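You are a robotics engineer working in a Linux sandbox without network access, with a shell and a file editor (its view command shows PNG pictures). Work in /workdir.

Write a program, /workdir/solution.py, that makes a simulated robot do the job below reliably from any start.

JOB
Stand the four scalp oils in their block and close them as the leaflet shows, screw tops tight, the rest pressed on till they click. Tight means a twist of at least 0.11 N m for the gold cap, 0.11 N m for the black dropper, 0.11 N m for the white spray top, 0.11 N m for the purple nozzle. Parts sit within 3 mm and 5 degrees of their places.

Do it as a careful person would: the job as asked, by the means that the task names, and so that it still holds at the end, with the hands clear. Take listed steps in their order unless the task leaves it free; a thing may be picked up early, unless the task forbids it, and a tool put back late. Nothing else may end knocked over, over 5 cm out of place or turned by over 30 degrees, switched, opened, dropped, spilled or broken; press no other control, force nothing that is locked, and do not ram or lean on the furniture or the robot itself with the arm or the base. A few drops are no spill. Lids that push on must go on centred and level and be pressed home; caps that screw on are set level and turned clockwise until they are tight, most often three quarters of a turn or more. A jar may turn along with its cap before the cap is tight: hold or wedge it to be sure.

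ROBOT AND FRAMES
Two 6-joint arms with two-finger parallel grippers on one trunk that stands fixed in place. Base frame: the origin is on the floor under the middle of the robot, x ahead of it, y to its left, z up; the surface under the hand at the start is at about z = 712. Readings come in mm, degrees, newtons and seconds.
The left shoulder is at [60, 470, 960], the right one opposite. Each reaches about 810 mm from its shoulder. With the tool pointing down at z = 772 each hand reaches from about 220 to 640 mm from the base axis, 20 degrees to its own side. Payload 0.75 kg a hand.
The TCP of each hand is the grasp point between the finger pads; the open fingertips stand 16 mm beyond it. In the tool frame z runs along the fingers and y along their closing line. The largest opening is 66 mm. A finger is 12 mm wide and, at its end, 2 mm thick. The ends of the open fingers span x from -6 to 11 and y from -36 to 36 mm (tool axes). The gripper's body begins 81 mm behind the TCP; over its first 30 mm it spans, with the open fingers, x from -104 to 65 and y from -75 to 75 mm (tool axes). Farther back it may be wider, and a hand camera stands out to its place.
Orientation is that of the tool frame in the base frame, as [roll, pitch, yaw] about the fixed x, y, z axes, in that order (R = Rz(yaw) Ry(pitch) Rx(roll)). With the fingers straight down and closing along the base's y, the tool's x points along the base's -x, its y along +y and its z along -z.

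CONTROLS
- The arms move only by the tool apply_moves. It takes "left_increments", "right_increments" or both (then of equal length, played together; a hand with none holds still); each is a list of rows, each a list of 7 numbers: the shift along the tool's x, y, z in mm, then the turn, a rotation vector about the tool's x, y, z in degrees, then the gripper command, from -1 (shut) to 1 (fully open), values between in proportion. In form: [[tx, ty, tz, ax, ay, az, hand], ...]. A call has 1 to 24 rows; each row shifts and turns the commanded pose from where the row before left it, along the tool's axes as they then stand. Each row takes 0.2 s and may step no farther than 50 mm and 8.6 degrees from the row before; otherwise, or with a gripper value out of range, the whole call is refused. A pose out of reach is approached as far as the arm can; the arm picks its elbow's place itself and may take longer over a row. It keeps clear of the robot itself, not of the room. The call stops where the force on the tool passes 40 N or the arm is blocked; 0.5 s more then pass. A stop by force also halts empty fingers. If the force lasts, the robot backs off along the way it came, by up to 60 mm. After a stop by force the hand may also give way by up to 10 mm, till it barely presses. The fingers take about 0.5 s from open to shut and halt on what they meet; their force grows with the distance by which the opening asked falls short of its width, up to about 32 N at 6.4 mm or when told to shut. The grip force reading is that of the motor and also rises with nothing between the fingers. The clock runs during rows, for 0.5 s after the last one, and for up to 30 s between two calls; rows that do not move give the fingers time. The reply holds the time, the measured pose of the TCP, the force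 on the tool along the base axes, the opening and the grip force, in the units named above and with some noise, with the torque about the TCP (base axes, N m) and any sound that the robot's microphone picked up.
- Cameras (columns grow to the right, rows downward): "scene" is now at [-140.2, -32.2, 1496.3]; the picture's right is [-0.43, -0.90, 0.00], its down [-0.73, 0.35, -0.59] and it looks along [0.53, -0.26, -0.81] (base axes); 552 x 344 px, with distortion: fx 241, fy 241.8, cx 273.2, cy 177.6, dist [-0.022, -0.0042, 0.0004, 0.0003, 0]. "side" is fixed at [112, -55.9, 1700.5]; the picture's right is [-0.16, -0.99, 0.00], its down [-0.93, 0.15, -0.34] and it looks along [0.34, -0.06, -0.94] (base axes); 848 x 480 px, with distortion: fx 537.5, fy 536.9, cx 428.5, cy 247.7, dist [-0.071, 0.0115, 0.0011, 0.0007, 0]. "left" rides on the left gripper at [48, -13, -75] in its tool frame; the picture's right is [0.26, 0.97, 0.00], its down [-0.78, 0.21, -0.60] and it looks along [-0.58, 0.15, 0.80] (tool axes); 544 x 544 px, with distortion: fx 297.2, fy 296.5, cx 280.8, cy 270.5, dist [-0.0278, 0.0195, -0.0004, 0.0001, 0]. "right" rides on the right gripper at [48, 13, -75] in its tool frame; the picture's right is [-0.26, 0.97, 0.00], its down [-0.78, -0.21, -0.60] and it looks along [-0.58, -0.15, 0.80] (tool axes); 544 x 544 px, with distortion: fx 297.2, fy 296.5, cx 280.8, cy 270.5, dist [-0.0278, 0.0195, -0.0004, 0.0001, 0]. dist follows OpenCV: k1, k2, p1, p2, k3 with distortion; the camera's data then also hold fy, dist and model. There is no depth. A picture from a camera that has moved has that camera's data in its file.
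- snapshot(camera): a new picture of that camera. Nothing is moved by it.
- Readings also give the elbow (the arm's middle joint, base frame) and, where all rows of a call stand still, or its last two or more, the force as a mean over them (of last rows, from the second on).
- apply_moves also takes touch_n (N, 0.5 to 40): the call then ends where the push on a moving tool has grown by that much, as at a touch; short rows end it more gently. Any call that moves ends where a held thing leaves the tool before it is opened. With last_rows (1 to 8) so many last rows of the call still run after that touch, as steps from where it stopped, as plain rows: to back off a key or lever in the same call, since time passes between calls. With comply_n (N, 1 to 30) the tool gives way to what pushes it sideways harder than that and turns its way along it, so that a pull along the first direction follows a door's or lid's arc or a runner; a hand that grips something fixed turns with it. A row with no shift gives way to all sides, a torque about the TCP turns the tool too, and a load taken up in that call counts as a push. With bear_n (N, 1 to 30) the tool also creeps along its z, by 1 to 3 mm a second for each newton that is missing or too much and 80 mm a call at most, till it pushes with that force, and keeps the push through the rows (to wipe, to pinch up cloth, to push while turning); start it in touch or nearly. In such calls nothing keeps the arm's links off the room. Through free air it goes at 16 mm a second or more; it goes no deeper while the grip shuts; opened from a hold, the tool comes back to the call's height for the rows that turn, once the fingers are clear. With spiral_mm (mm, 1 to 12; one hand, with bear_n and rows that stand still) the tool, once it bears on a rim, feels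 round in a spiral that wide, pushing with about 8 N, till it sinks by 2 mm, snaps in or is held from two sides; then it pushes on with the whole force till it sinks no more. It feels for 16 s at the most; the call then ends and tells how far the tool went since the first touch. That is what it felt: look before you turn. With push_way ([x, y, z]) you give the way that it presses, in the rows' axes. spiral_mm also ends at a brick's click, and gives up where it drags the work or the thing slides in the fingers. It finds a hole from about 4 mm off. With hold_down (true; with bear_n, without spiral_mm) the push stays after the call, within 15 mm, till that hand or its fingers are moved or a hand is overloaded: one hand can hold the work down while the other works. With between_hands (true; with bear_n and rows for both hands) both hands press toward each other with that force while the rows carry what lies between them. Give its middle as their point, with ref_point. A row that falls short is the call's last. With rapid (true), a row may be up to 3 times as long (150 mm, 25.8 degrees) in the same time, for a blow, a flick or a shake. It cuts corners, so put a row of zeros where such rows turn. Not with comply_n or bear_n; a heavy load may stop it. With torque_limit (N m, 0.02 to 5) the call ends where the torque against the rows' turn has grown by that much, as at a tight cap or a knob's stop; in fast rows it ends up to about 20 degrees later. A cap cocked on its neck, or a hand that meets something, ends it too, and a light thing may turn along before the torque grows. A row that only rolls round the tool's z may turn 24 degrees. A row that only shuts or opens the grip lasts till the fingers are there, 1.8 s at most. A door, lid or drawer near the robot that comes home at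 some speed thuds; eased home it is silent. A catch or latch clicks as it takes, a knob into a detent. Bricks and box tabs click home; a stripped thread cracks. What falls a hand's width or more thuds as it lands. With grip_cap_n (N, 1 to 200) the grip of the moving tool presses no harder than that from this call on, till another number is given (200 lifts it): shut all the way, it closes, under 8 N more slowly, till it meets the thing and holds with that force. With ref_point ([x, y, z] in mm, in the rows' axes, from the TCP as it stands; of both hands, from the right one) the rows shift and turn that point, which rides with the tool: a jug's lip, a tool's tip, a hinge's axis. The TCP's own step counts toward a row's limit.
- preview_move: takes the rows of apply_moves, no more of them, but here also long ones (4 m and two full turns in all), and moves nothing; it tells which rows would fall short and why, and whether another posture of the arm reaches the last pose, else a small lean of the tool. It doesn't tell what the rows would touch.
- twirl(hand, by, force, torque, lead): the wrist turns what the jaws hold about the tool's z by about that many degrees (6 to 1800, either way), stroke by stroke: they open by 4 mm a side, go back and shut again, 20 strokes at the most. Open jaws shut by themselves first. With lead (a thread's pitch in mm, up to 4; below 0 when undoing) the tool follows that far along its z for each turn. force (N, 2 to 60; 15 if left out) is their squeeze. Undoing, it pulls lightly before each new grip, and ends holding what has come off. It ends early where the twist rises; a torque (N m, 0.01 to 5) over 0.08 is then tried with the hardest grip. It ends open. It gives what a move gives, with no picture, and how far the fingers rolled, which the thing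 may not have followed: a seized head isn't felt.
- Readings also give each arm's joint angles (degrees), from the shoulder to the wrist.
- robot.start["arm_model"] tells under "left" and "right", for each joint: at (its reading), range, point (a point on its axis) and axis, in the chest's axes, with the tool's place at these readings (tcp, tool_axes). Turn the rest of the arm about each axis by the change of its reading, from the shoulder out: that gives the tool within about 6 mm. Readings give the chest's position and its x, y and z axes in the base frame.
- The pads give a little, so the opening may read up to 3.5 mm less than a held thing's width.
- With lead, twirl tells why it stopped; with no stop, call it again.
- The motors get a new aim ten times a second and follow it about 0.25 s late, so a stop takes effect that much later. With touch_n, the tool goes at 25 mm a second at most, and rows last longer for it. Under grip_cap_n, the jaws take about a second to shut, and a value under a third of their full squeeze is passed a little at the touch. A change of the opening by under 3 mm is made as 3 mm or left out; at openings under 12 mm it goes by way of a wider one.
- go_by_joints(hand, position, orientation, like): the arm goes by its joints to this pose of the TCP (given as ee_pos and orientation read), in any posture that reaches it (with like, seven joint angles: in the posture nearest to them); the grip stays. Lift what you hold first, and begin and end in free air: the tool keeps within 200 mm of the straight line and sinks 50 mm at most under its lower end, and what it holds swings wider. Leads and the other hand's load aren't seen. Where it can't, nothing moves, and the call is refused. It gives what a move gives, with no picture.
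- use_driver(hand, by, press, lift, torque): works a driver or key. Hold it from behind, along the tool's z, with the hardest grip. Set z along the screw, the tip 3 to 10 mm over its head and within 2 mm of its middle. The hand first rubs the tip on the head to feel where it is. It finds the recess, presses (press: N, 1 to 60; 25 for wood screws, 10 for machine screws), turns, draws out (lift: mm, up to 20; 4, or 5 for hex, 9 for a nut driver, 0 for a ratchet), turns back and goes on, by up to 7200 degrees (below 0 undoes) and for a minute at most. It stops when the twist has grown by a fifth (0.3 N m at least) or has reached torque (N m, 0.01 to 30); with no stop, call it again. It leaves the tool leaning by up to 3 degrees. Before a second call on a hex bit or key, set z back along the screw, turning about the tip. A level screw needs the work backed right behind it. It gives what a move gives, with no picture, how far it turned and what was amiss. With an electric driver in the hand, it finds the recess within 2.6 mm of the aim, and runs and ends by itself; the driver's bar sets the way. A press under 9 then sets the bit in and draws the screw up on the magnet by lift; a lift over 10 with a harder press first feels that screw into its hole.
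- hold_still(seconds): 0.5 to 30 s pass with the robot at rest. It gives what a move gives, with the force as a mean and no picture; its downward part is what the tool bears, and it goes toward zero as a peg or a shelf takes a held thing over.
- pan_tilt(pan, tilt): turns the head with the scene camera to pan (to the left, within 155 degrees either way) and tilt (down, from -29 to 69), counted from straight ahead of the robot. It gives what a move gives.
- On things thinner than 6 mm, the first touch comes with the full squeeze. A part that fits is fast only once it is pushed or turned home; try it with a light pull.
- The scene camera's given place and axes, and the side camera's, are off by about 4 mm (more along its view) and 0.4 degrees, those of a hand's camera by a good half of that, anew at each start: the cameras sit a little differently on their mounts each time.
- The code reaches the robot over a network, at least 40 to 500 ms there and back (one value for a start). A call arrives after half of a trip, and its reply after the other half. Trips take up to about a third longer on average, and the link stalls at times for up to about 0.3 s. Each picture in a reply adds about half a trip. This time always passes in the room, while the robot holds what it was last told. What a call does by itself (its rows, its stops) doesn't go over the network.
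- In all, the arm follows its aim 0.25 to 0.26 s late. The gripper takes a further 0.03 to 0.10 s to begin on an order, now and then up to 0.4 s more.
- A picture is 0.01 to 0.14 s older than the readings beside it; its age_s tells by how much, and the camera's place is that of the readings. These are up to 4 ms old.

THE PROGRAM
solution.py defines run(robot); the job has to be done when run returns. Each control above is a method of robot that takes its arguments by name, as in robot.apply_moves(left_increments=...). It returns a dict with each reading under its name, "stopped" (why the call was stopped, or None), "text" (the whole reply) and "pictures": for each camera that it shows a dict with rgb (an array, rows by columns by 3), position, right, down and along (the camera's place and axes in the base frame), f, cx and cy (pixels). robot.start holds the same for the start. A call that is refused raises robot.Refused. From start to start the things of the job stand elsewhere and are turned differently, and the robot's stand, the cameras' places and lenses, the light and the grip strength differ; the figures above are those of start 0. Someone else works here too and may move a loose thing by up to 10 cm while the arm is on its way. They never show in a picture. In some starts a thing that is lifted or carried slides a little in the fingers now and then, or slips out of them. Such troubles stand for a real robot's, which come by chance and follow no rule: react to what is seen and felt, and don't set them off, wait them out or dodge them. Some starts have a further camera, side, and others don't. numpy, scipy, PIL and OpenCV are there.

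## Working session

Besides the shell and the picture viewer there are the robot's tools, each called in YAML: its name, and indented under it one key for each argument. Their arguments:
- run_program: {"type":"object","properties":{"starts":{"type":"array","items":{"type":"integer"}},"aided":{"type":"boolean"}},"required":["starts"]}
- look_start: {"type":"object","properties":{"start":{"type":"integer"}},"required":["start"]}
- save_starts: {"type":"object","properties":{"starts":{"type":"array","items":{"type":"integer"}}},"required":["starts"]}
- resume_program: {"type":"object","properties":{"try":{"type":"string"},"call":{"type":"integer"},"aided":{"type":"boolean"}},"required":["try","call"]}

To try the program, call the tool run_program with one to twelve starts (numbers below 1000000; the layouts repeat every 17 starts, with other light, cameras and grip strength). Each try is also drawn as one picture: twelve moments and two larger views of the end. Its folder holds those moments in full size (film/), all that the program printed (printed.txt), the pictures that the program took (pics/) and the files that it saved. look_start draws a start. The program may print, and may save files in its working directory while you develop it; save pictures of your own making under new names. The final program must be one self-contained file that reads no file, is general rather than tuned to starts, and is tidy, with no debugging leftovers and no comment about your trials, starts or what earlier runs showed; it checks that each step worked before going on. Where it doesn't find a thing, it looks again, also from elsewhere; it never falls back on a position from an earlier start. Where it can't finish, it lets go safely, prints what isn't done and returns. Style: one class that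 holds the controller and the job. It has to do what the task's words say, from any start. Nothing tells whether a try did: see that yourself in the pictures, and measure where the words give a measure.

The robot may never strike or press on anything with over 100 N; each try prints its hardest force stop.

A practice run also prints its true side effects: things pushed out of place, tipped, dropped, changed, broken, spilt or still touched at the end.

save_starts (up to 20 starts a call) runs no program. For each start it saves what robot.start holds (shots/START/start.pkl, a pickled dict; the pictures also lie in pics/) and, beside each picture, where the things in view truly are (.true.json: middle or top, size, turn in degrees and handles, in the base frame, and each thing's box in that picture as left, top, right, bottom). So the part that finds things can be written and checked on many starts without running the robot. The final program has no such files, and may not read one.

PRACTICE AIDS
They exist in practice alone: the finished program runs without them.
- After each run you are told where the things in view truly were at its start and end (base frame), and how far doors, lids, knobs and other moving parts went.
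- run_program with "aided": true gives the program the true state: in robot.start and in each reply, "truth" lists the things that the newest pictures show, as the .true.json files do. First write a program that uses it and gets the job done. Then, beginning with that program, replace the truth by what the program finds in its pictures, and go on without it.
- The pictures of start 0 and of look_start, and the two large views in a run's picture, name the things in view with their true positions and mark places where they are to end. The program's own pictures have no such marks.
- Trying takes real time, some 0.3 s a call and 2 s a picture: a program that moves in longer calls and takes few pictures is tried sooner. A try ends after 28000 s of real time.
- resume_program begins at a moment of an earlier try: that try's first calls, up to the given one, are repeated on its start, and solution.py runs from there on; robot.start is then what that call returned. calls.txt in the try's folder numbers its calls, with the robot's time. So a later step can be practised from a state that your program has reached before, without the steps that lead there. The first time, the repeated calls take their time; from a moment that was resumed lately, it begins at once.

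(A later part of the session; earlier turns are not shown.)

View /workdir/tmp/a.png

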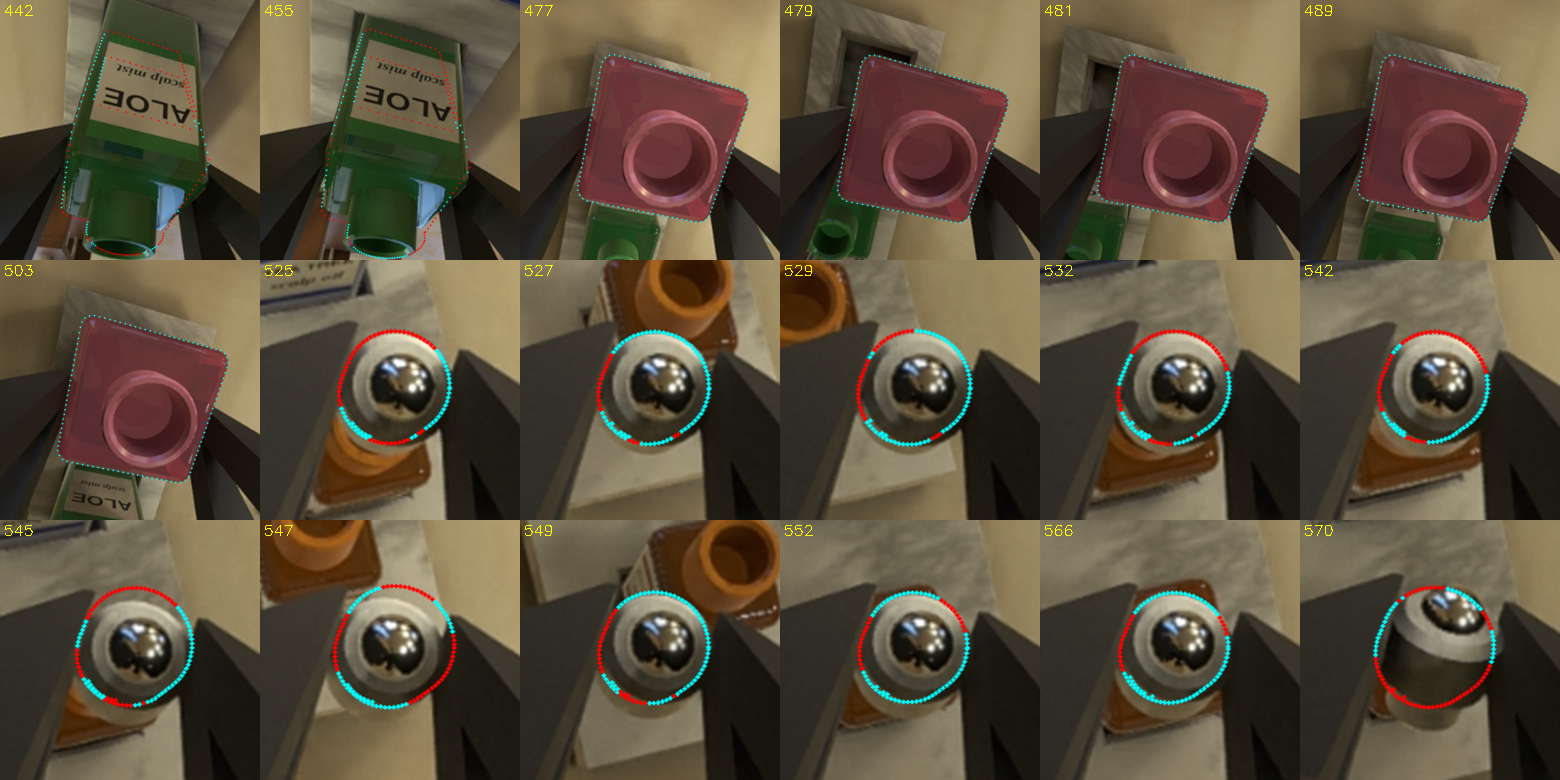

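```bash
cd /workdir; wc -l src/*.py dev/*.py; cat tmp/ed.py; cat dev/build.py; cat src/a_geometry.py src/b_gripper.py
```

```text
   173 src/a_geometry.py
    71 src/b_gripper.py
   214 src/c_block.py
   178 src/d_parts.py
   242 src/e_finding.py
   214 src/m_robot.py
   300 src/n_plan.py
   213 src/o_act.py
   184 src/p_close.py
    69 dev/ba.py
     5 dev/build.py
    23 dev/cal5.py
    32 dev/dv.py
    38 dev/errfit.py
    28 dev/errfit2.py
    40 dev/fingerfit.py
    75 dev/kin.py
    23 dev/off.py
   106 dev/probe.py
    92 dev/sfm.py
    33 dev/shots.py
  1789 dev/sol.py
    43 dev/viz.py
    92 dev/watch.py
  4277 total

def sub(p,*pairs):
    s=open(p).read()
    for a,b in zip(pairs[::2],pairs[1::2]):
        assert s.count(a)==1,(p,a,s.count(a)); s=s.replace(a,b)
    open(p,'w').write(s)
def cut(p,a,b,new):
    s=open(p).read(); i=s.index(a); j=s.index(b,i) if b else len(s); open(p,'w').write(s[:i]+new+s[j:])
import glob,sys
def build():
    s=''.join(open(f).read() for f in sorted(glob.glob('/workdir/src/*.py')))
    open('/workdir/dev/sol.py','w').write(s); return s
if __name__=='__main__': build()
"""Stands four scalp oils in their block and closes them as the leaflet shows.

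Lengths are in mm and angles in radians; a pose is a 4 x 4 matrix in the base frame.
"""
import itertools
from types import SimpleNamespace as Record

import cv2
import numpy as np
from scipy import ndimage
from scipy.spatial.transform import Rotation

DEG = np.pi / 180
UP = np.array([0.0, 0.0, 1.0])
TABLE = 712.0


# ---------------------------------------------------------------- geometry

def unit(v):
    return v / np.maximum(np.linalg.norm(v, axis=-1, keepdims=True), 1e-9)


def norm(v):
    return np.linalg.norm(v, axis=-1)


def vector(*parts):
    return np.stack(np.broadcast_arrays(*parts), -1).astype(float)


def shift(x, y=None, z=None):
    """Translations, from vectors or from their three parts."""
    p = np.asarray(x, float) if y is None else vector(x, y, z)
    pose = np.tile(np.eye(4), p.shape[:-1] + (1, 1))
    pose[..., :3, 3] = p
    return pose


def turn(axis, angle):
    """Rotations about the axis 'x', 'y' or 'z'."""
    i, j = {'x': (1, 2), 'y': (2, 0), 'z': (0, 1)}[axis]
    pose = np.tile(np.eye(4), np.shape(angle) + (1, 1))
    pose[..., i, i] = pose[..., j, j] = np.cos(angle)
    pose[..., j, i] = np.sin(angle)
    pose[..., i, j] = -np.sin(angle)
    return pose


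def pose_of(step):
    """The pose for a shift followed by a rotation vector, six numbers in all."""
    pose = shift(step[:3])
    pose[:3, :3] = cv2.Rodrigues(np.array(step[3:], float))[0]
    return pose


def step_of(pose):
    return np.r_[pose[:3, 3], Rotation.from_matrix(pose[:3, :3]).as_rotvec()]


def inverse(pose):
    return np.linalg.inv(pose)


def apply(pose, points):
    return points @ np.swapaxes(pose[..., :3, :3], -1, -2) + pose[..., None, :3, 3]


def angle_between(a, b):
    return np.arccos(np.clip((unit(a) * unit(b)).sum(-1), -1, 1))


def wrap(angle, period=2 * np.pi):
    return (angle + period / 2) % period - period / 2


def grid(*axes):
    """All combinations of the given values, one flat array for each axis."""
    return [a.ravel() for a in np.meshgrid(*axes, indexing='ij')]


def between(start, end, count):
    """Poses on the straight way from start (left out) to end."""
    spin = step_of(inverse(start) @ end) * [0, 0, 0, 1, 1, 1]
    return np.array([shift((end - start)[:3, 3] * k) @ start @ pose_of(spin * k)
                     for k in np.arange(1, count + 1) / count])


def tool_pose(point, heading, lean=0.0, roll=0.0):
    """Fingers down, their tips swung out along the heading by lean, the hand camera at the back."""
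    return shift(point) @ turn('z', heading) @ turn('y', np.pi - lean) @ turn('z', roll)


# ---------------------------------------------------------------- the arms

HANDS = ('left', 'right')
SIDE = {'left': 1, 'right': -1}
SHOULDER = {hand: np.array([60, 470 * SIDE[hand], 960.0]) for hand in HANDS}
JOINT_SIGN = {'left': np.array([-1, 1, 1, -1, 1, -1]), 'right': np.ones(6)}
UPPER_ARM, ELBOW_OFFSET, FOREARM, HAND_LENGTH = 305.85, 11.227 * DEG, 300.0, 199.75
JOINT_LOW = np.array([-150, -100, 24, -165, 12, -172]) * DEG
JOINT_HIGH = np.array([150, 66, 168, 165, 123, 172]) * DEG
JOINT_GIVE = np.array([0.15, 0.154, 0.144, 0.7, 0.3, 0.7]) * DEG  # per N m
JOINT_FRICTION = np.array([0.15, 0.19, 0.17, 0.11, 0.21, 0.14]) * DEG
GEAR_LOSS = np.array([0.3, 0.58, 0.55, 0.0, 0.2, 0.0])  # friction that grows with the load
CAMERA_MOUNT = {hand: shift(47.7, -12.6 * SIDE[hand], -75.3) @ turn('z', (90 - 14.83 * SIDE[hand]) * DEG)
                @ turn('x', -36.65 * DEG) for hand in HANDS}

# How far an arm may differ from its readings: joint zeros, the arm's foot, the camera's seat.
ERROR_SPREAD = np.r_[[4 * DEG] * 6, [6] * 3, [1 * DEG] * 3, [4] * 3, [0.25 * DEG] * 3]


def joint_frames(q):
    """The frames of the six joints and of the tool, seen from the shoulder."""
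    links = (turn('z', q[..., 0]),
             turn('y', q[..., 1] + ELBOW_OFFSET),
             shift(0, 0, UPPER_ARM) @ turn('y', q[..., 2] - ELBOW_OFFSET - np.pi / 2),
             turn('x', q[..., 3]),
             shift(FOREARM, 0, 0) @ turn('y', q[..., 4]),
             turn('x', q[..., 5]),
             shift(HAND_LENGTH, 0, 0) @ turn('y', np.pi / 2))
    return list(itertools.accumulate(links, np.matmul))


def arm_foot(hand, error):
    return shift(SHOULDER[hand]) @ pose_of(error[6:12])


def tool_at(hand, q, error=np.zeros(18)):
    return arm_foot(hand, error) @ joint_frames(q + error[:6])[-1]


def joints_for(hand, pose, error=np.zeros(18)):
    """The joint readings that put the tool at the pose; the elbow is straight where it is too far."""
    pose = inverse(arm_foot(hand, error)) @ pose
    x, y, z = np.moveaxis(pose[..., :3, 3] - pose[..., :3, 2] * HAND_LENGTH, -1, 0)
    waist = np.arctan2(y, x)
    cosine = (x * x + y * y + z * z - UPPER_ARM ** 2 - FOREARM ** 2) / (2 * UPPER_ARM * FOREARM)
    bend = np.arccos(np.clip(cosine, -1, 1))
    pitch = np.arctan2(np.hypot(x, y), z) - np.arctan2(FOREARM * np.sin(bend), UPPER_ARM + FOREARM * np.cos(bend))
    m = turn('y', np.pi / 2 - pitch - bend) @ turn('z', -waist) @ pose @ turn('y', -np.pi / 2)
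    return vector(waist, pitch - ELBOW_OFFSET, bend + ELBOW_OFFSET, np.arctan2(m[..., 1, 0], -m[..., 2, 0]),
                  np.arccos(np.clip(m[..., 0, 0], -1, 1)), np.arctan2(m[..., 0, 1], m[..., 0, 2])) - error[:6]


def joint_room(q):
    """How far the joints are from the nearest limit; below zero they are beyond it."""
    return np.minimum(q - JOINT_LOW, JOINT_HIGH - q).min(-1)


def jacobian(q):
    """The tool's shift and turn for each joint's turn, a column for each joint."""
    frames = joint_frames(q)
    axes = np.array([frame[:3, k] for frame, k in zip(frames, (2, 1, 1, 0, 1, 0))])
    arms = np.array([(frames[-1] - frame)[:3, 3] for frame in frames[:6]])
    return np.c_[np.cross(axes, arms), axes].T


def gravity_torques(q):
    frames = joint_frames(q)
    weights = ((1, 7.8, (0, 0, 214)), (2, 3.1, (105, 0, 0)), (3, 4.0, (251, 0, 0)),
               (4, 1.1, (47, 0, 0)), (5, 5.9, (100, 0, 10)))
    torques = np.zeros(6)
    for link, weight, centre in weights:
        centre = apply(frames[link], np.array([centre]))[0]
        for j, k in enumerate((2, 1, 1, 0, 1, 0)[:link + 1]):
            torques[j] += np.cross(centre - frames[j][:3, 3], -UP) @ frames[j][:3, k] * weight / 1000
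    return torques


def heading_to(hand, point):
    away = np.asarray(point) - SHOULDER[hand]
    return np.arctan2(away[..., 1], away[..., 0])


# ---------------------------------------------------------------- the gripper and what it may hit

OPEN = 66.0


def box_points(xs, ys, zs, pitch=22):
    """Points on the faces of a box."""
    axes = [np.linspace(low, high, int(np.ceil((high - low) / pitch)) + 1) for low, high in (xs, ys, zs)]
    points = vector(*grid(*axes))
    return points[((points == points.min(0)) | (points == points.max(0))).any(1)]


GRIPPER_BODY = np.concatenate([box_points((-25, 25), (-76, 76), (-97, -73), 26),
                               box_points((38, 65), (-26, 26), (-92, -69), 27),
                               box_points((-112, -60), (-23, 23), (-140, -93), 27),
                               box_points((-27, 27), (-27, 27), (-230, -130), 54)])


def gripper_points(gap):
    """Points on the outside of the gripper, in the tool frame."""
    z = np.array([16, 8, 0, -8, -18, -30, -42, -55, -70])
    levels = (-70, -55, -14, 0, 16)
    back, front, thick = (np.interp(z, levels, v) for v in
                          ((-28, -28, -11, -6, -1.4), (31, 31, 16, 12, 8.4), (30, 27, 14, 8, 1.5)))
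    fingers = [vector(x, side * (gap / 2 + y), z) for side in (-1, 1)
               for x, y in ((back, 0), (front, 0), (back / 2 + 1, thick), (front / 2 + 1, thick))]
    return np.concatenate(fingers + [GRIPPER_BODY])


def box(pose, size, radius=0.0):
    """An obstacle around the pose's origin; radius rounds its edges along z."""
    return Record(into=inverse(pose), centre=pose[:3, 3], half=np.asarray(size, float) / 2, radius=radius, field=None)


def cloud(points, cell=8.0):
    """An obstacle made of measured points, as a table of distances; stray points are left out."""
    corner, shape = np.array([100.0, -900.0, TABLE]), (120, 200, 45)
    counts, _ = np.histogramdd((points - corner) / cell, shape, [(0, n) for n in shape])
    filled = (counts > 0) & (ndimage.uniform_filter(counts, 3) * 27 > 7.5)
    filled[-1, 0, 0] = True
    return Record(corner=corner, cell=cell, field=np.float32(ndimage.distance_transform_edt(~filled) * cell - cell))


def clearance(points, obstacles, limit=50.0):
    """The least distance of each set of points from the obstacles, up to the limit."""
    flat = points.reshape(-1, 3)
    least, (x, y, z) = np.full(len(flat), limit), flat.T.copy()
    for thing in obstacles:
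        if thing.field is not None:
            cells = np.clip(((flat - thing.corner) / thing.cell).astype(int), 0, np.subtract(thing.field.shape, 1))
            least = np.minimum(least, thing.field[tuple(cells.T)])
            continue
        reach = np.abs(thing.into[:3, :3].T) @ thing.half + limit
        near = np.flatnonzero(z < thing.centre[2] + reach[2])
        near = near[(np.abs(x[near] - thing.centre[0]) < reach[0]) & (np.abs(y[near] - thing.centre[1]) < reach[1])]
        if len(near):
            beyond = np.abs(apply(thing.into, flat[near])) - thing.half + [thing.radius, thing.radius, 0]
            aside = norm(np.maximum(beyond[:, :2], 0)) + np.minimum(beyond[:, :2].max(1), 0) - thing.radius
            beyond = vector(aside, beyond[:, 2])
            least[near] = np.minimum(least[near], norm(np.maximum(beyond, 0)) + np.minimum(beyond.max(1), 0))
    return least.reshape(points.shape[:-1]).min(-1)


def view_poses(hand, target, distances, leans, rolls=range(-180, 180, 30), headings=(0,), above=16):
    """Tool poses from which the hand camera sees the target, that many degrees above its axis."""
    distance, lean, roll, heading = grid(distances, leans, rolls, headings)
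    poses = tool_pose(target, heading_to(hand, target) + heading * DEG, lean * DEG, roll * DEG)
    sight = CAMERA_MOUNT[hand] @ turn('x', above * DEG) @ shift(0, 0, distance)
    return poses @ shift(-sight[:, :3, 3])
```

```bash
cd /workdir; cat src/d_parts.py src/e_finding.py
```

```text
# ---------------------------------------------------------------- the parts

PAD_X, PAD_HALF, TIP = 3.5, 4.9, 16.0


def piece(*rings, corner=None, longer=0.0, along=0.0):
    """A convex solid from rings of (height, half width): round, or square with that corner radius.

    A square one may be longer along x, by that much at each end, and shifted along x."""
    angles = np.arange(48) * 7.5 * DEG + 1e-3
    circle = vector(np.cos(angles), np.sin(angles), 0)
    points = np.concatenate([(circle * half if corner is None else np.sign(circle) * (half - corner) + circle * corner)
                             + np.sign(circle) * [longer, 0, 0] + [along, 0, z] for z, half in rings])
    return Record(points=points, middle=(points.min(0) + points.max(0)) / 2, size=np.ptp(points, axis=0),
                  radius=np.ptp(points[:, 1]) / 2 if corner is None else corner)


def hold(width, above, pasts, square=False, headings=(0,), cost=0.0, ends=False):
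    """A way to grip a part, by its sides or its ends: the fingertips stay `above` its base and reach `past` its axis."""
    return Record(width=width, above=above, pasts=pasts, square=square, headings=headings, cost=cost, ends=ends)


def by_ends(length, past):
    return hold(length, length / 2, (past,), cost=2.0, ends=True)


def seat(on, rest, home, gates, forces=(), aside=0.0):
    """Where a part belongs: its height over what takes it when set on and when home.

    Gates are the heights above its rest at which it may catch on an edge; forces are those to try for a click."""
    return Record(on=on, rest=rest, home=home, gates=gates, forces=forces, aside=aside, rise=gates[0] + 18)


def make_part(name, colours, pieces, holds=(), lying=None, place=None, **traits):
    """A part with its origin on its axis; lying gives the origin's height and the axis' tilt on the table."""
    points = np.concatenate([p.points for p in pieces])
    shown = [p for p in pieces if p.size[1] > 6.5]
    skin = np.concatenate([p.middle + (p.points[3::6] - p.middle) * np.maximum(1 - 3 / p.size, 0) for p in shown])
    usual = dict(rests=('standing', 'lying'), period=1, squeeze=8.0, racks=False, plain=False, contrast=0.85, marks=None)
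    return Record(name=name, colours=colours, pieces=pieces, shown=shown, holds=holds, lying=lying, seat=place,
                  points=points[::6], skin=skin, core=shown[0].middle[None], low=points[:, 2].min(),
                  high=points[:, 2].max(), stride=max(np.ptp(points, axis=0).max() / 12, 3), pose=None, state=None,
                  done=False, **{**usual, **traits})


def label_edges(half, across, low, high):
    """The rims of the labels on a bottle's four faces; their outward side is the label's."""
    lines = []
    for face in np.array([(1, 0, 0), (0, 1, 0), (-1, 0, 0), (0, -1, 0)]):
        middle, side = face * half, np.cross(UP, face)
        for s, z in ((-1, high), (1, low)):
            lines += [(middle + side * (1 - across) + UP * z, middle + side * (across - 1) + UP * z, UP * s, False, 12),
                      (middle + side * s * across + UP * (low + 1), middle + side * s * across + UP * (high - 1), -side * s,
                       False, 12)]
    edges = edge_model(lines)
    edges.faces = np.trunc(edges.points * [1, 1, 0] / (half - 0.1))
    return edges


def make_bottle(colour, width, height, neck, label):
    shoulder, half, edge = height - 14, width / 2, 3.4
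    rounding = [(edge * (1 - np.cos(a)), half - 0.4 - edge * (1 - np.sin(a))) for a in np.array([0, 30, 60, 90]) * DEG]
    body = piece(*rounding, *[(shoulder - 0.2 - z, r) for z, r in rounding], corner=edge)
    top = piece((shoulder, neck / 2 - 0.15), (height - 0.5, neck / 2 - 0.15), (height, neck / 2 - 0.65))
    holds = [hold(width, shoulder - 24, (9,), square=True),
             hold(neck, shoulder + 2.5, (6,), square=True, headings=range(0, 90, 15), cost=2.5)]
    return make_part(colour + ' bottle', {colour: 1}, [top, body], holds, (half, 90),
                     seat(None, -26, -26, (26,), aside=POCKETS[colour][0]), period=90, contrast=0.65,
                     marks=label_edges(half + 0.12, half - 3.9, *label))


def make_parts():
    """The parts in the leaflet's order."""
    return {
        'brown': make_bottle('brown', 27, 80, 18, (32.4, 55.3)),
        'blue': make_bottle('blue', 34, 80, 18, (32.4, 55.3)),
        'green': make_bottle('green', 38, 96, 20, (34.4, 69.4)),
        'pink': make_bottle('pink', 42, 100, 22, (34.8, 72.7)),
        'plug': make_part('roller ball plug', {'white': 1, 'cover': 1},
                          [piece((0, 8.15), (8.6, 8.15), (10, 6.2)), piece((-8, 6), (0, 6)),
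                           piece((10.4, 4.5), (12.2, 3.8), (13.6, 2.3), (14.1, 0.8))],
                          [hold(16, 2, (5,))], (8, 90),
                          seat('brown', 80, 78.3, (8,), (20, 27, 32, 37, 42)), racks=True, contrast=0.7),
        'gold': make_part('gold cap', {'gold': 1, 'brown': 0.5}, [piece((0, 12.8), (30.2, 12.8), (31.8, 11.4))],
                          [hold(25, 9, (9, 5)), hold(25, 20, (5,), cost=2.0), by_ends(32, 3)], (12.4, 90),
                          seat('brown', 71, 67, (18, 9)), plain=True),
        'dropper': make_part('black dropper', {'black': 1},
                             [piece((0, 13.05), (14.4, 13.05), (16.1, 11.8)), piece((-54, 2), (0, 3)),
                              piece((16, 6.3), (36, 6.9), (43, 3))],
                             [hold(26, 2.5, (7, 4.5)), hold(13.4, 22, (6,), cost=2.5)], (13, 79),
                             seat('blue', 71, 67, (63, 9)), rests=('lying',), racks=True, contrast=0.6),
        'spray': make_part('white spray top', {'white': 1, 'cover': 1},
                           [piece((0, 14.15), (14.5, 14.15), (16.1, 12.7)), piece((-68, 1.5), (0, 1.5)),
                            piece((16, 9), (21, 9)), piece((21, 6.8), (34.7, 6.8), (36, 5.6))],
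                           [hold(27.5, 2.5, (7, 4.5)), hold(13.6, 22, (6,), cost=2.5)], (14, 80),
                           seat('green', 87.5, 83.5, (76.5, 8.5)), rests=('lying',), racks=True, contrast=0.7),
        'cover': make_part('clear spray cover', {'cover': 1}, [piece((0, 11.8), (23.5, 11.8), (25, 11))],
                           [hold(24, 6, (8, 5)), hold(24, 14, (5,), cost=2.0), by_ends(25, 3)], (12, 90),
                           seat('spray', 17.3, 16, (18.7,), (10, 14, 18, 23)), squeeze=4.0, contrast=0.7),
        'nozzle': make_part('purple nozzle', {'nozzle': 1},
                            [piece((0, 15), (14.5, 15), (15.7, 14.2)), piece((15.7, 9.3), (32.3, 6.6)),
                             piece((32.3, 3.4), (45, 3.4), (48, 1.4))],
                            [hold(30, 2.5, (7, 4.5))], (19.4, 110), seat('pink', 91, 87, (9,))),
        'tip': make_part('red tip cap', {'tip': 1}, [piece((0, 6.65), (19.2, 6.65), (20.8, 5.2))],
                         [hold(13.6, 6, (4.5, 3)), by_ends(21, 1)], (6.8, 90),
                         seat('nozzle', 33.3, 32, (14.7,), (8, 12, 16, 21, 27)), plain=True),
    }


STAND_HOLES = shift([-55, 0, 55], 0, 80)


def make_stand():
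    posts = [piece((6, 22), (74, 22), corner=0.3, longer=-18, along=x) for x in (-81, 81)]
    plates = [piece((74, 22), (80, 22), corner=0.3, longer=63), piece((0, 40), (6, 40), corner=0.3, longer=45)]
    return make_part('dropper stand', {'wood': 1, 'brown': 0.5}, plates + posts, rests=('standing',), period=180,
                     contrast=0.7)


def solids(part, pose):
    return [box(pose @ shift(p.middle), p.size, p.radius) for p in part.pieces]


def standing_pose(part, x, y, yaw=0.0, level=TABLE):
    return shift(x, y, level - part.low) @ turn('z', yaw)


def lying_pose(part, x, y, yaw):
    """The part on its side with its middle over (x, y) and its top toward yaw."""
    height, tilt = part.lying
    return (shift(x, y, TABLE + height) @ turn('z', yaw) @ shift(-(part.low + part.high) / 2, 0, 0)
            @ turn('y', tilt * DEG))


def middle_of(part, pose=None):
    return ((part.pose if pose is None else pose) @ [0, 0, (max(part.low, -8) + part.high) / 2, 1])[..., :3]


def grasps_of(part):
    """The kinds of grasp; each holds the tool's poses in the part's frame that the part's symmetry makes alike."""
    grasps = []
    for way in part.holds:
        copies = np.arange(0, 360, 90 if way.square else 15)
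        leans = np.array([-90, 90] if way.ends else range(-135, 136, 5)) * DEG
        for lean, past, heading in itertools.product(leans, way.pasts, way.headings):
            height = way.above + (0 if way.ends else past * max(np.cos(lean), 0) + PAD_HALF * abs(np.sin(lean)))
            poses = (tool_pose([0, 0, height], (heading + copies) * DEG, lean, way.ends * np.pi / 2)
                     @ shift(-PAD_X, 0, past - TIP))
            grasps.append(Record(poses=poses, hold=way, lean=lean, cost=way.cost + (max(way.pasts) - past) / 3))
    return grasps


def ramp(value, scale):
    return (np.maximum(value, 0) / scale) ** 2


def strain(q):
    """What a posture costs: near its limits, stretched out or with a straight wrist the arm is less exact."""
    room = joint_room(q)
    cost = ramp(10 * DEG - room, 7 * DEG) + ramp(60 * DEG - q[..., 2], 16 * DEG) + ramp(35 * DEG - q[..., 4], 16 * DEG)
    return np.where(room > 0, cost, np.inf)


def crowding(poses, gap, obstacles):
    """What it costs to have the gripper this near to things; only the fingertips may come very near."""
    points = gripper_points(gap)
    tips = clearance(apply(poses, points[points[:, 2] > -10]), obstacles, 3.0)
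    body = clearance(apply(poses, points[points[:, 2] <= -10]), obstacles, 16.0)
    return np.where((tips > 0.8) & (body > 4), ramp(3 - tips, 2.5) + ramp(16 - body, 8), np.inf)


def in_fingers(pose, grasp):
    """A part's pose in the tool frame once the closing pads have centred it and squared it up."""
    wanted = inverse(grasp)
    slip = step_of(pose @ grasp) * [1, 0, 1, 0, 1, 0]
    return pose_of(slip) @ wanted


# ---------------------------------------------------------------- finding parts in pictures

# Log colours beside the table's (brightness, red over green, green over blue): how common, mean, Cholesky factor.
COLOURS = {
    'table': (30, (0.00, 0.00, 0.01), (0.22, -0.02, 0.02, -0.03, 0.03, 0.04)),
    'white': (8, (0.07, -0.06, -0.13), (0.28, -0.01, 0.02, -0.02, 0.03, 0.04)),
    'black': (4, (-1.25, -0.06, -0.19), (0.34, -0.05, 0.06, -0.05, 0.04, 0.08)),
    'wood': (3, (-0.58, 0.15, -0.07), (0.26, -0.06, 0.06, -0.11, 0.08, 0.08)),
    'brown': (1.5, (-0.77, 0.33, 0.44), (0.30, -0.04, 0.06, -0.08, 0.14, 0.13)),
    'blue': (1, (-0.75, -0.22, -0.73), (0.30, 0.00, 0.13, 0.05, 0.12, 0.10)),
    'green': (1, (-0.79, -0.51, 0.31), (0.30, 0.02, 0.16, -0.07, -0.05, 0.08)),
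    'pink': (1, (-0.37, 0.43, -0.31), (0.28, -0.06, 0.08, -0.02, -0.05, 0.07)),
    'gold': (1.5, (-0.45, 0.16, 0.69), (0.40, -0.09, 0.05, -0.21, 0.08, 0.17)),
    'cover': (1, (0.10, -0.18, -0.12), (0.25, -0.03, 0.03, -0.04, 0.02, 0.04)),
    'tip': (1, (-0.52, 0.81, -0.11), (0.32, -0.10, 0.12, -0.06, 0.02, 0.09)),
    'nozzle': (1, (-0.49, 0.17, -0.76), (0.40, -0.04, 0.06, 0.02, -0.04, 0.10)),
}


def colour_shares(picture, table):
    """For each colour, how likely each pixel is to show it."""
    logs = np.log(cv2.GaussianBlur(picture.rgb, (0, 0), 0.6) + np.float32(10)) - np.log(table + 10).astype(np.float32)
    tones = logs.reshape(-1, 3) @ np.float32([[1 / 3, 1, 0], [1 / 3, -1, 1], [1 / 3, 0, -1]])
    odds = {}
    for name, (weight, mean, factor) in COLOURS.items():
        root = np.zeros((3, 3), np.float32)
        root[np.tril_indices(3)] = factor
        off = (tones - np.float32(mean)) @ inverse(root).T
        odds[name] = weight / np.prod(np.diag(root)) / (1 + np.einsum('ij,ij->i', off, off) / 7) ** 5
    total = sum(odds.values()) / 255
    return {name: (odd / total).astype(np.uint8).reshape(picture.clear.shape) for name, odd in odds.items()}


def likeness(picture, part):
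    """How much each pixel looks like the part, from 0 to 1."""
    return sum(picture.shares[name] * np.float32(weight / 255) for name, weight in part.colours.items())


def hidden(points, eye, obstacles):
    """Which points the obstacles hide from the eye."""
    obstacles = [thing for thing in obstacles if thing.field is None]
    if not obstacles:
        return np.zeros(len(points), bool)
    into, half = np.array([o.into for o in obstacles]), np.array([o.half - 0.5 for o in obstacles])[:, None]
    start = apply(into, points + unit(eye - points) * 2)
    way = apply(into, eye[None]) - start + 1e-9
    ends = np.array([(-half - start) / way, (half - start) / way])
    return (np.maximum(ends.min(0).max(-1), 0) < np.minimum(ends.max(0).min(-1), 1)).any(0)


def outline(picture, part, pose, obstacles):
    """Points on the part's silhouette, in its own frame, with their pixels and normals and which are in sight."""
    mask, rows = np.zeros(picture.clear.shape, np.uint8), []
    for solid in part.shown:
        pixels = project(picture, apply(pose, solid.points))
        fill_hull(mask, pixels, 255)
        ring = cv2.convexHull(pixels.astype(np.float32), returnPoints=False)[:, 0]
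        ring = np.r_[ring, ring[0]]
        sides = np.diff(pixels[ring], axis=0)
        run = np.cumsum(np.r_[0, norm(sides) + 1e-6])
        marks = np.interp(np.arange(0.5, run[-1], max(2.0, run[-1] / 110)), run, np.arange(len(run)))
        k, share = marks.astype(int), (marks % 1)[:, None]
        rows.append(np.c_[solid.points[ring[k]] * (1 - share) + solid.points[ring[k + 1]] * share,
                          unit(vector(sides[k, 1], -sides[k, 0]))])
    points, normals = np.split(np.concatenate(rows), [3], axis=1)
    pixels = project(picture, apply(pose, points))
    outer = sample(mask, pixels + normals * 2.2) < 60
    points, pixels, normals = points[outer], pixels[outer], normals[outer]
    if part.marks is not None:
        marks, camera = part.marks, inverse(pose) @ picture.camera
        front = (unit(camera[:3, 3] - marks.points) * marks.faces).sum(1) > 0.12
        more = edge_normals(picture, camera, marks.points[front], marks.tangents[front], marks.outward[front])
        points, pixels, normals = np.r_[points, marks.points[front]], np.r_[pixels, more[0]], np.r_[normals, more[1]]
    clear = np.pad(np.ones(np.subtract(mask.shape, 6), np.float32), 3) if part.state == 'held' else picture.clear
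    seen = (sample(clear, pixels) > 0.99) & ~hidden(apply(pose, points), picture.camera[:3, 3], obstacles)
    return Record(points=points[seen], pixels=pixels[seen], normals=normals[seen], share=seen.mean() if len(seen) else 0)


def match_outline(picture, like, edges, reach, doubt=0.0):
    """Moves the silhouette's points to where the part's colour ends in a sharp edge; weights tell how clearly.

    With doubt in the colours, a sharp edge of any colour counts for that much."""
    inside, offsets = cross_lines(like, edges.pixels, edges.normals, reach + 3)
    values, _ = cross_lines(picture.lab, edges.pixels, edges.normals, reach + 3)
    sums = np.cumsum(inside, 1)
    step = (sums[:, 5:-7] - sums[:, :-12] - sums[:, 11:-1] + sums[:, 6:-6]) / 5
    step = np.maximum(np.maximum(step, doubt * (0.3 + step)), 0)
    slope, offsets = norm((values[:, 7:-5] - values[:, 5:-7]) * [1, 1.5, 1.5]), offsets[6:-6]
    rough, _ = strongest(step * np.sqrt(slope), offsets)
    nearby = np.abs(offsets - rough[:, None]) < 1.3
    k = np.clip((slope * nearby).argmax(1), 1, len(offsets) - 2)
    before, peak, after = (slope[np.arange(len(k)), k + d] for d in (-1, 0, 1))
    offset = offsets[k] + 0.5 * np.clip(0.5 * (before - after) / np.minimum(before - 2 * peak + after, -1e-6), -1, 1)
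    edges.pixels = edges.pixels + edges.normals * offset[:, None]
    edges.weights = np.clip(np.maximum((step * nearby).max(1) * 3 - 0.3, doubt), 0, 1) * np.clip(peak / 3, 0, 1)


def fit_part(pictures, part, pose, spread, obstacles, frame=None, reaches=(9, 5, 3, 2), doubt=0.0, start=None):
    """Fits the part's silhouette to the pictures. The pose may give by spread along and about the frame's axes.

    Gives the pose, how well the visible silhouette fits (about 1 at best), and how many whole ones were visible."""
    frame = shift(middle_of(part, pose)) if frame is None else frame
    x = np.zeros(6) if start is None else step_of(inverse(frame) @ start @ inverse(pose) @ frame)
    local, likes = inverse(frame) @ pose, [likeness(picture, part) for picture in pictures]
    for reach in reaches:
        views = [(p, like, outline(p, part, frame @ pose_of(x) @ local, obstacles)) for p, like in zip(pictures, likes)]
        views = [view for view in views if len(view[2].points) > 5]
        if not views:
            return Record(pose=pose, support=0.0, sight=0.0)
        for view in views:
            match_outline(*view, reach, doubt)
        weights = np.concatenate([edges.weights for _, _, edges in views])

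        def residuals(x):
            back = inverse(frame @ pose_of(x) @ local)
            return np.concatenate([misses(picture, back @ picture.camera, edges) for picture, _, edges in views])

        trust = weights * min(15 * len(views) / (weights.sum() + 1), 0.3)
        x = solve(residuals, x, [1, 1, 1, DEG, DEG, DEG], np.multiply(spread, (reach / 2) ** 1.5), reach / 5, 4, trust, 0.4)
    support = np.mean(weights * (np.abs(residuals(x)) < 1.2)) / part.contrast
    return Record(pose=frame @ pose_of(x) @ local, support=support, sight=sum(edges.share for _, _, edges in views))


def colour_support(pictures, likes, points, obstacles=()):
    """For each point, how much it looks like the part in the pictures that show it."""
    flat, total, count = points.reshape(-1, 3), 0, 0
    for picture, like in zip(pictures, likes):
        column, row = np.clip(project(picture, flat), 0, np.subtract(like.shape[::-1], 1)).round().astype(int).T
        seen = picture.clear[row, column] * ~hidden(flat, picture.camera[:3, 3], obstacles)
        total, count = total + like[row, column] * seen, count + seen
    return ((total + 0.1) / (count + 0.5)).reshape(points.shape[:-1])


def best_views(pictures, point, obstacles, count):
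    """The pictures that show the point best, from as unlike directions as can be."""
    ring = point + vector(*grid((-14, 14), (-14, 14)), 0)
    eyes = np.array([picture.camera[:3, 3] for picture in pictures]) - point
    worth = np.array([np.mean(sample(p.clear, project(p, ring)) * ~hidden(ring, p.camera[:3, 3], obstacles)) ** 2
                      for p in pictures]) / norm(eyes)
    chosen = []
    while len(chosen) < count and worth.max() > 2e-4:
        chosen.append(worth.argmax())
        worth *= np.clip(angle_between(eyes, eyes[chosen[-1]]) / (30 * DEG), 0.3, 1)
        worth[chosen[-1]] = 0
    return [pictures[k] for k in chosen]


# How far a part may be from where it is thought to be.
SPREAD = {'standing': (12, 12, 0.5, 0.2 * DEG, 0.2 * DEG, 15 * DEG),
          'lying': (12, 12, 0.5, 0.2 * DEG, 0.2 * DEG, 15 * DEG),
          'racked': (2, 2, 0.5, 0.3 * DEG, 0.3 * DEG, 1 * DEG),
          'set': (0.6, 0.6, 0.3, 0.3 * DEG, 0.3 * DEG, 1.5 * DEG),
          'held': (0.7, 0.4, 0.7, 0.6 * DEG, 1.2 * DEG, 0.6 * DEG)}


def resting_poses(part, state, x, y, level):
    yaws = np.arange(0, part.period if state == 'standing' else 360, 10) * DEG
    return shift(0, 0, level - TABLE) @ (standing_pose if state == 'standing' else lying_pose)(part, x, y, yaws)


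def search(pictures, part, spots, obstacles, level=TABLE):
    """Looks for the part resting on the level, at a table of spots; gives all fits."""
    likes, fits = [likeness(picture, part) for picture in pictures], []
    for state in part.rests:
        core = apply(resting_poses(part, state, 0, 0, level), part.core).mean((0, 1)) * UP
        support = cv2.GaussianBlur(colour_support(pictures, likes, spots + core), (0, 0), 0.8)
        for _ in range(3):
            if support.max() < 0.3:
                break
            spot = spots.reshape(-1, 3)[support.argmax()]
            support[norm(spots - spot) < max(30, 4 * part.stride)] = 0
            views = best_views(pictures, spot + core, obstacles, 5)
            if not views:
                continue
            near = [likeness(picture, part) for picture in views]
            for step in np.maximum(part.stride * np.array([1.3, 0.6, 0.2]), 1.5):
                moves = spot + vector(*grid(*[np.arange(-3, 4) * step] * 2), 0)
                poses = shift(moves)[:, None] @ resting_poses(part, state, 0, 0, level)
                fill = colour_support(views, near, apply(poses, part.skin)).mean(-1)
                best = np.unravel_index(fill.argmax(), fill.shape)
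                spot = moves[best[0]]
            fits.append(fit_part(views, part, poses[best], SPREAD[state], obstacles))
            fits[-1].state = state
    return fits


def upright_evidence(pictures, part, pose, obstacles):
    """Above zero where a plain cap's mouth, a dark hole in a lighter rim, is at the end that the pose says."""
    angles, radius, total = np.arange(12) * 30 * DEG, part.pieces[0].radius, 0.0
    circle = vector(np.cos(angles), np.sin(angles), 0)
    for (z, out), picture in itertools.product(((part.low, -1), (part.high, 1)), pictures):
        points = apply(pose, np.r_[circle * radius * 0.2, circle * (radius - 1.5)] + z * UP)
        eye, pixels = picture.camera[:3, 3], project(picture, points)
        facing = max(unit(eye - points[0]) @ pose[:3, 2] * out - 0.3, 0) * (200 / norm(eye - points[0])) ** 2
        light = sample(picture.lab[..., 0], pixels) + 5
        contrast = np.clip(np.log(light[:12].mean() / np.percentile(light[12:], 25)), -0.7, 0)
        total += out * (contrast + 0.3) * facing * (sample(picture.clear, pixels) * ~hidden(points, eye, obstacles)).mean()
    return total


def fit_pocket(pictures, block, pocket, obstacles):
    """The block's pose as the pictures show it, most exact at the given pocket."""
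    frame, x = block @ shift(0, pocket, 0), np.zeros(6)
    start = inverse(frame) @ block
    for reach in (8, 4, 2):
        pose, views = frame @ pose_of(x) @ start, []
        for picture in pictures:
            edges = find_edges(picture, inverse(pose) @ picture.camera, BLOCK_EDGES, reach)
            seen = ~hidden(apply(pose, edges.points + 2 * UP), picture.camera[:3, 3], obstacles)
            views.append((picture, Record(points=edges.points[seen], pixels=edges.pixels[seen], normals=edges.normals[seen])))
        if sum(len(edges.points) for _, edges in views) < 25:
            return block
        x = solve(lambda x: np.concatenate([misses(p, inverse(frame @ pose_of(x) @ start) @ p.camera, e) for p, e in views]),
                  x, [1, 1, 1, DEG, DEG, DEG], [1, 1, 0.5, 0.1 * DEG, 0.1 * DEG, 0.3 * DEG], reach / 4, 3)
    return frame @ pose_of(x) @ start


def surface_points(pictures):
    """Points on whatever has a pattern or an edge, by stereo from pictures taken a few centimetres apart."""
    first, nearness = pictures[0], np.linspace(1 / 1000, 1 / 110, 90)
    greys = [p.lab[..., 0] - cv2.GaussianBlur(p.lab[..., 0], (0, 0), 4) + 1e3 * (1 - p.clear) * (p is not first)
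             for p in pictures]
    corners = np.float32([(0, 0), (500, 0), (0, 500), (500, 500)])

    def place(pixels, near):
        return apply(first.camera, vector(*((pixels - first.centre) / first.focus).T, 1) / near)

    def mismatch(picture, grey, near):
        warp = cv2.getPerspectiveTransform(corners, np.float32(project(picture, place(corners, near))))
        moved = cv2.warpPerspective(grey, warp, grey.shape[::-1], flags=cv2.INTER_LINEAR | cv2.WARP_INVERSE_MAP,
                                    borderValue=1e3)
        return cv2.blur(np.minimum(np.abs(moved - greys[0]), 99), (9, 9))[::4, ::4]

    costs = np.array([sum(mismatch(p, grey, near) for p, grey in zip(pictures[1:], greys[1:])) for near in nearness])
    best = np.clip(costs.argmin(0), 1, len(costs) - 2)
    before, least, after, farther = (np.take_along_axis(costs, np.maximum(best + d, 0)[None], 0)[0] for d in (-1, 0, 1, -8))
    rival = np.where(np.abs(np.arange(len(costs))[:, None, None] - best) > 3, costs, np.inf).min(0)
    sure = (rival > 2 * least + 0.5) & (farther < 40) & (cv2.erode(first.clear, np.ones((9, 9)))[::4, ::4] > 0)
    best = best + np.clip(0.5 * (before - after) / (np.maximum(before, after) - least + 1e-6), -0.5, 0.5)
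    return place(np.argwhere(sure)[:, ::-1] * 4, np.interp(best[sure], np.arange(len(costs)), nearness)[:, None])
```

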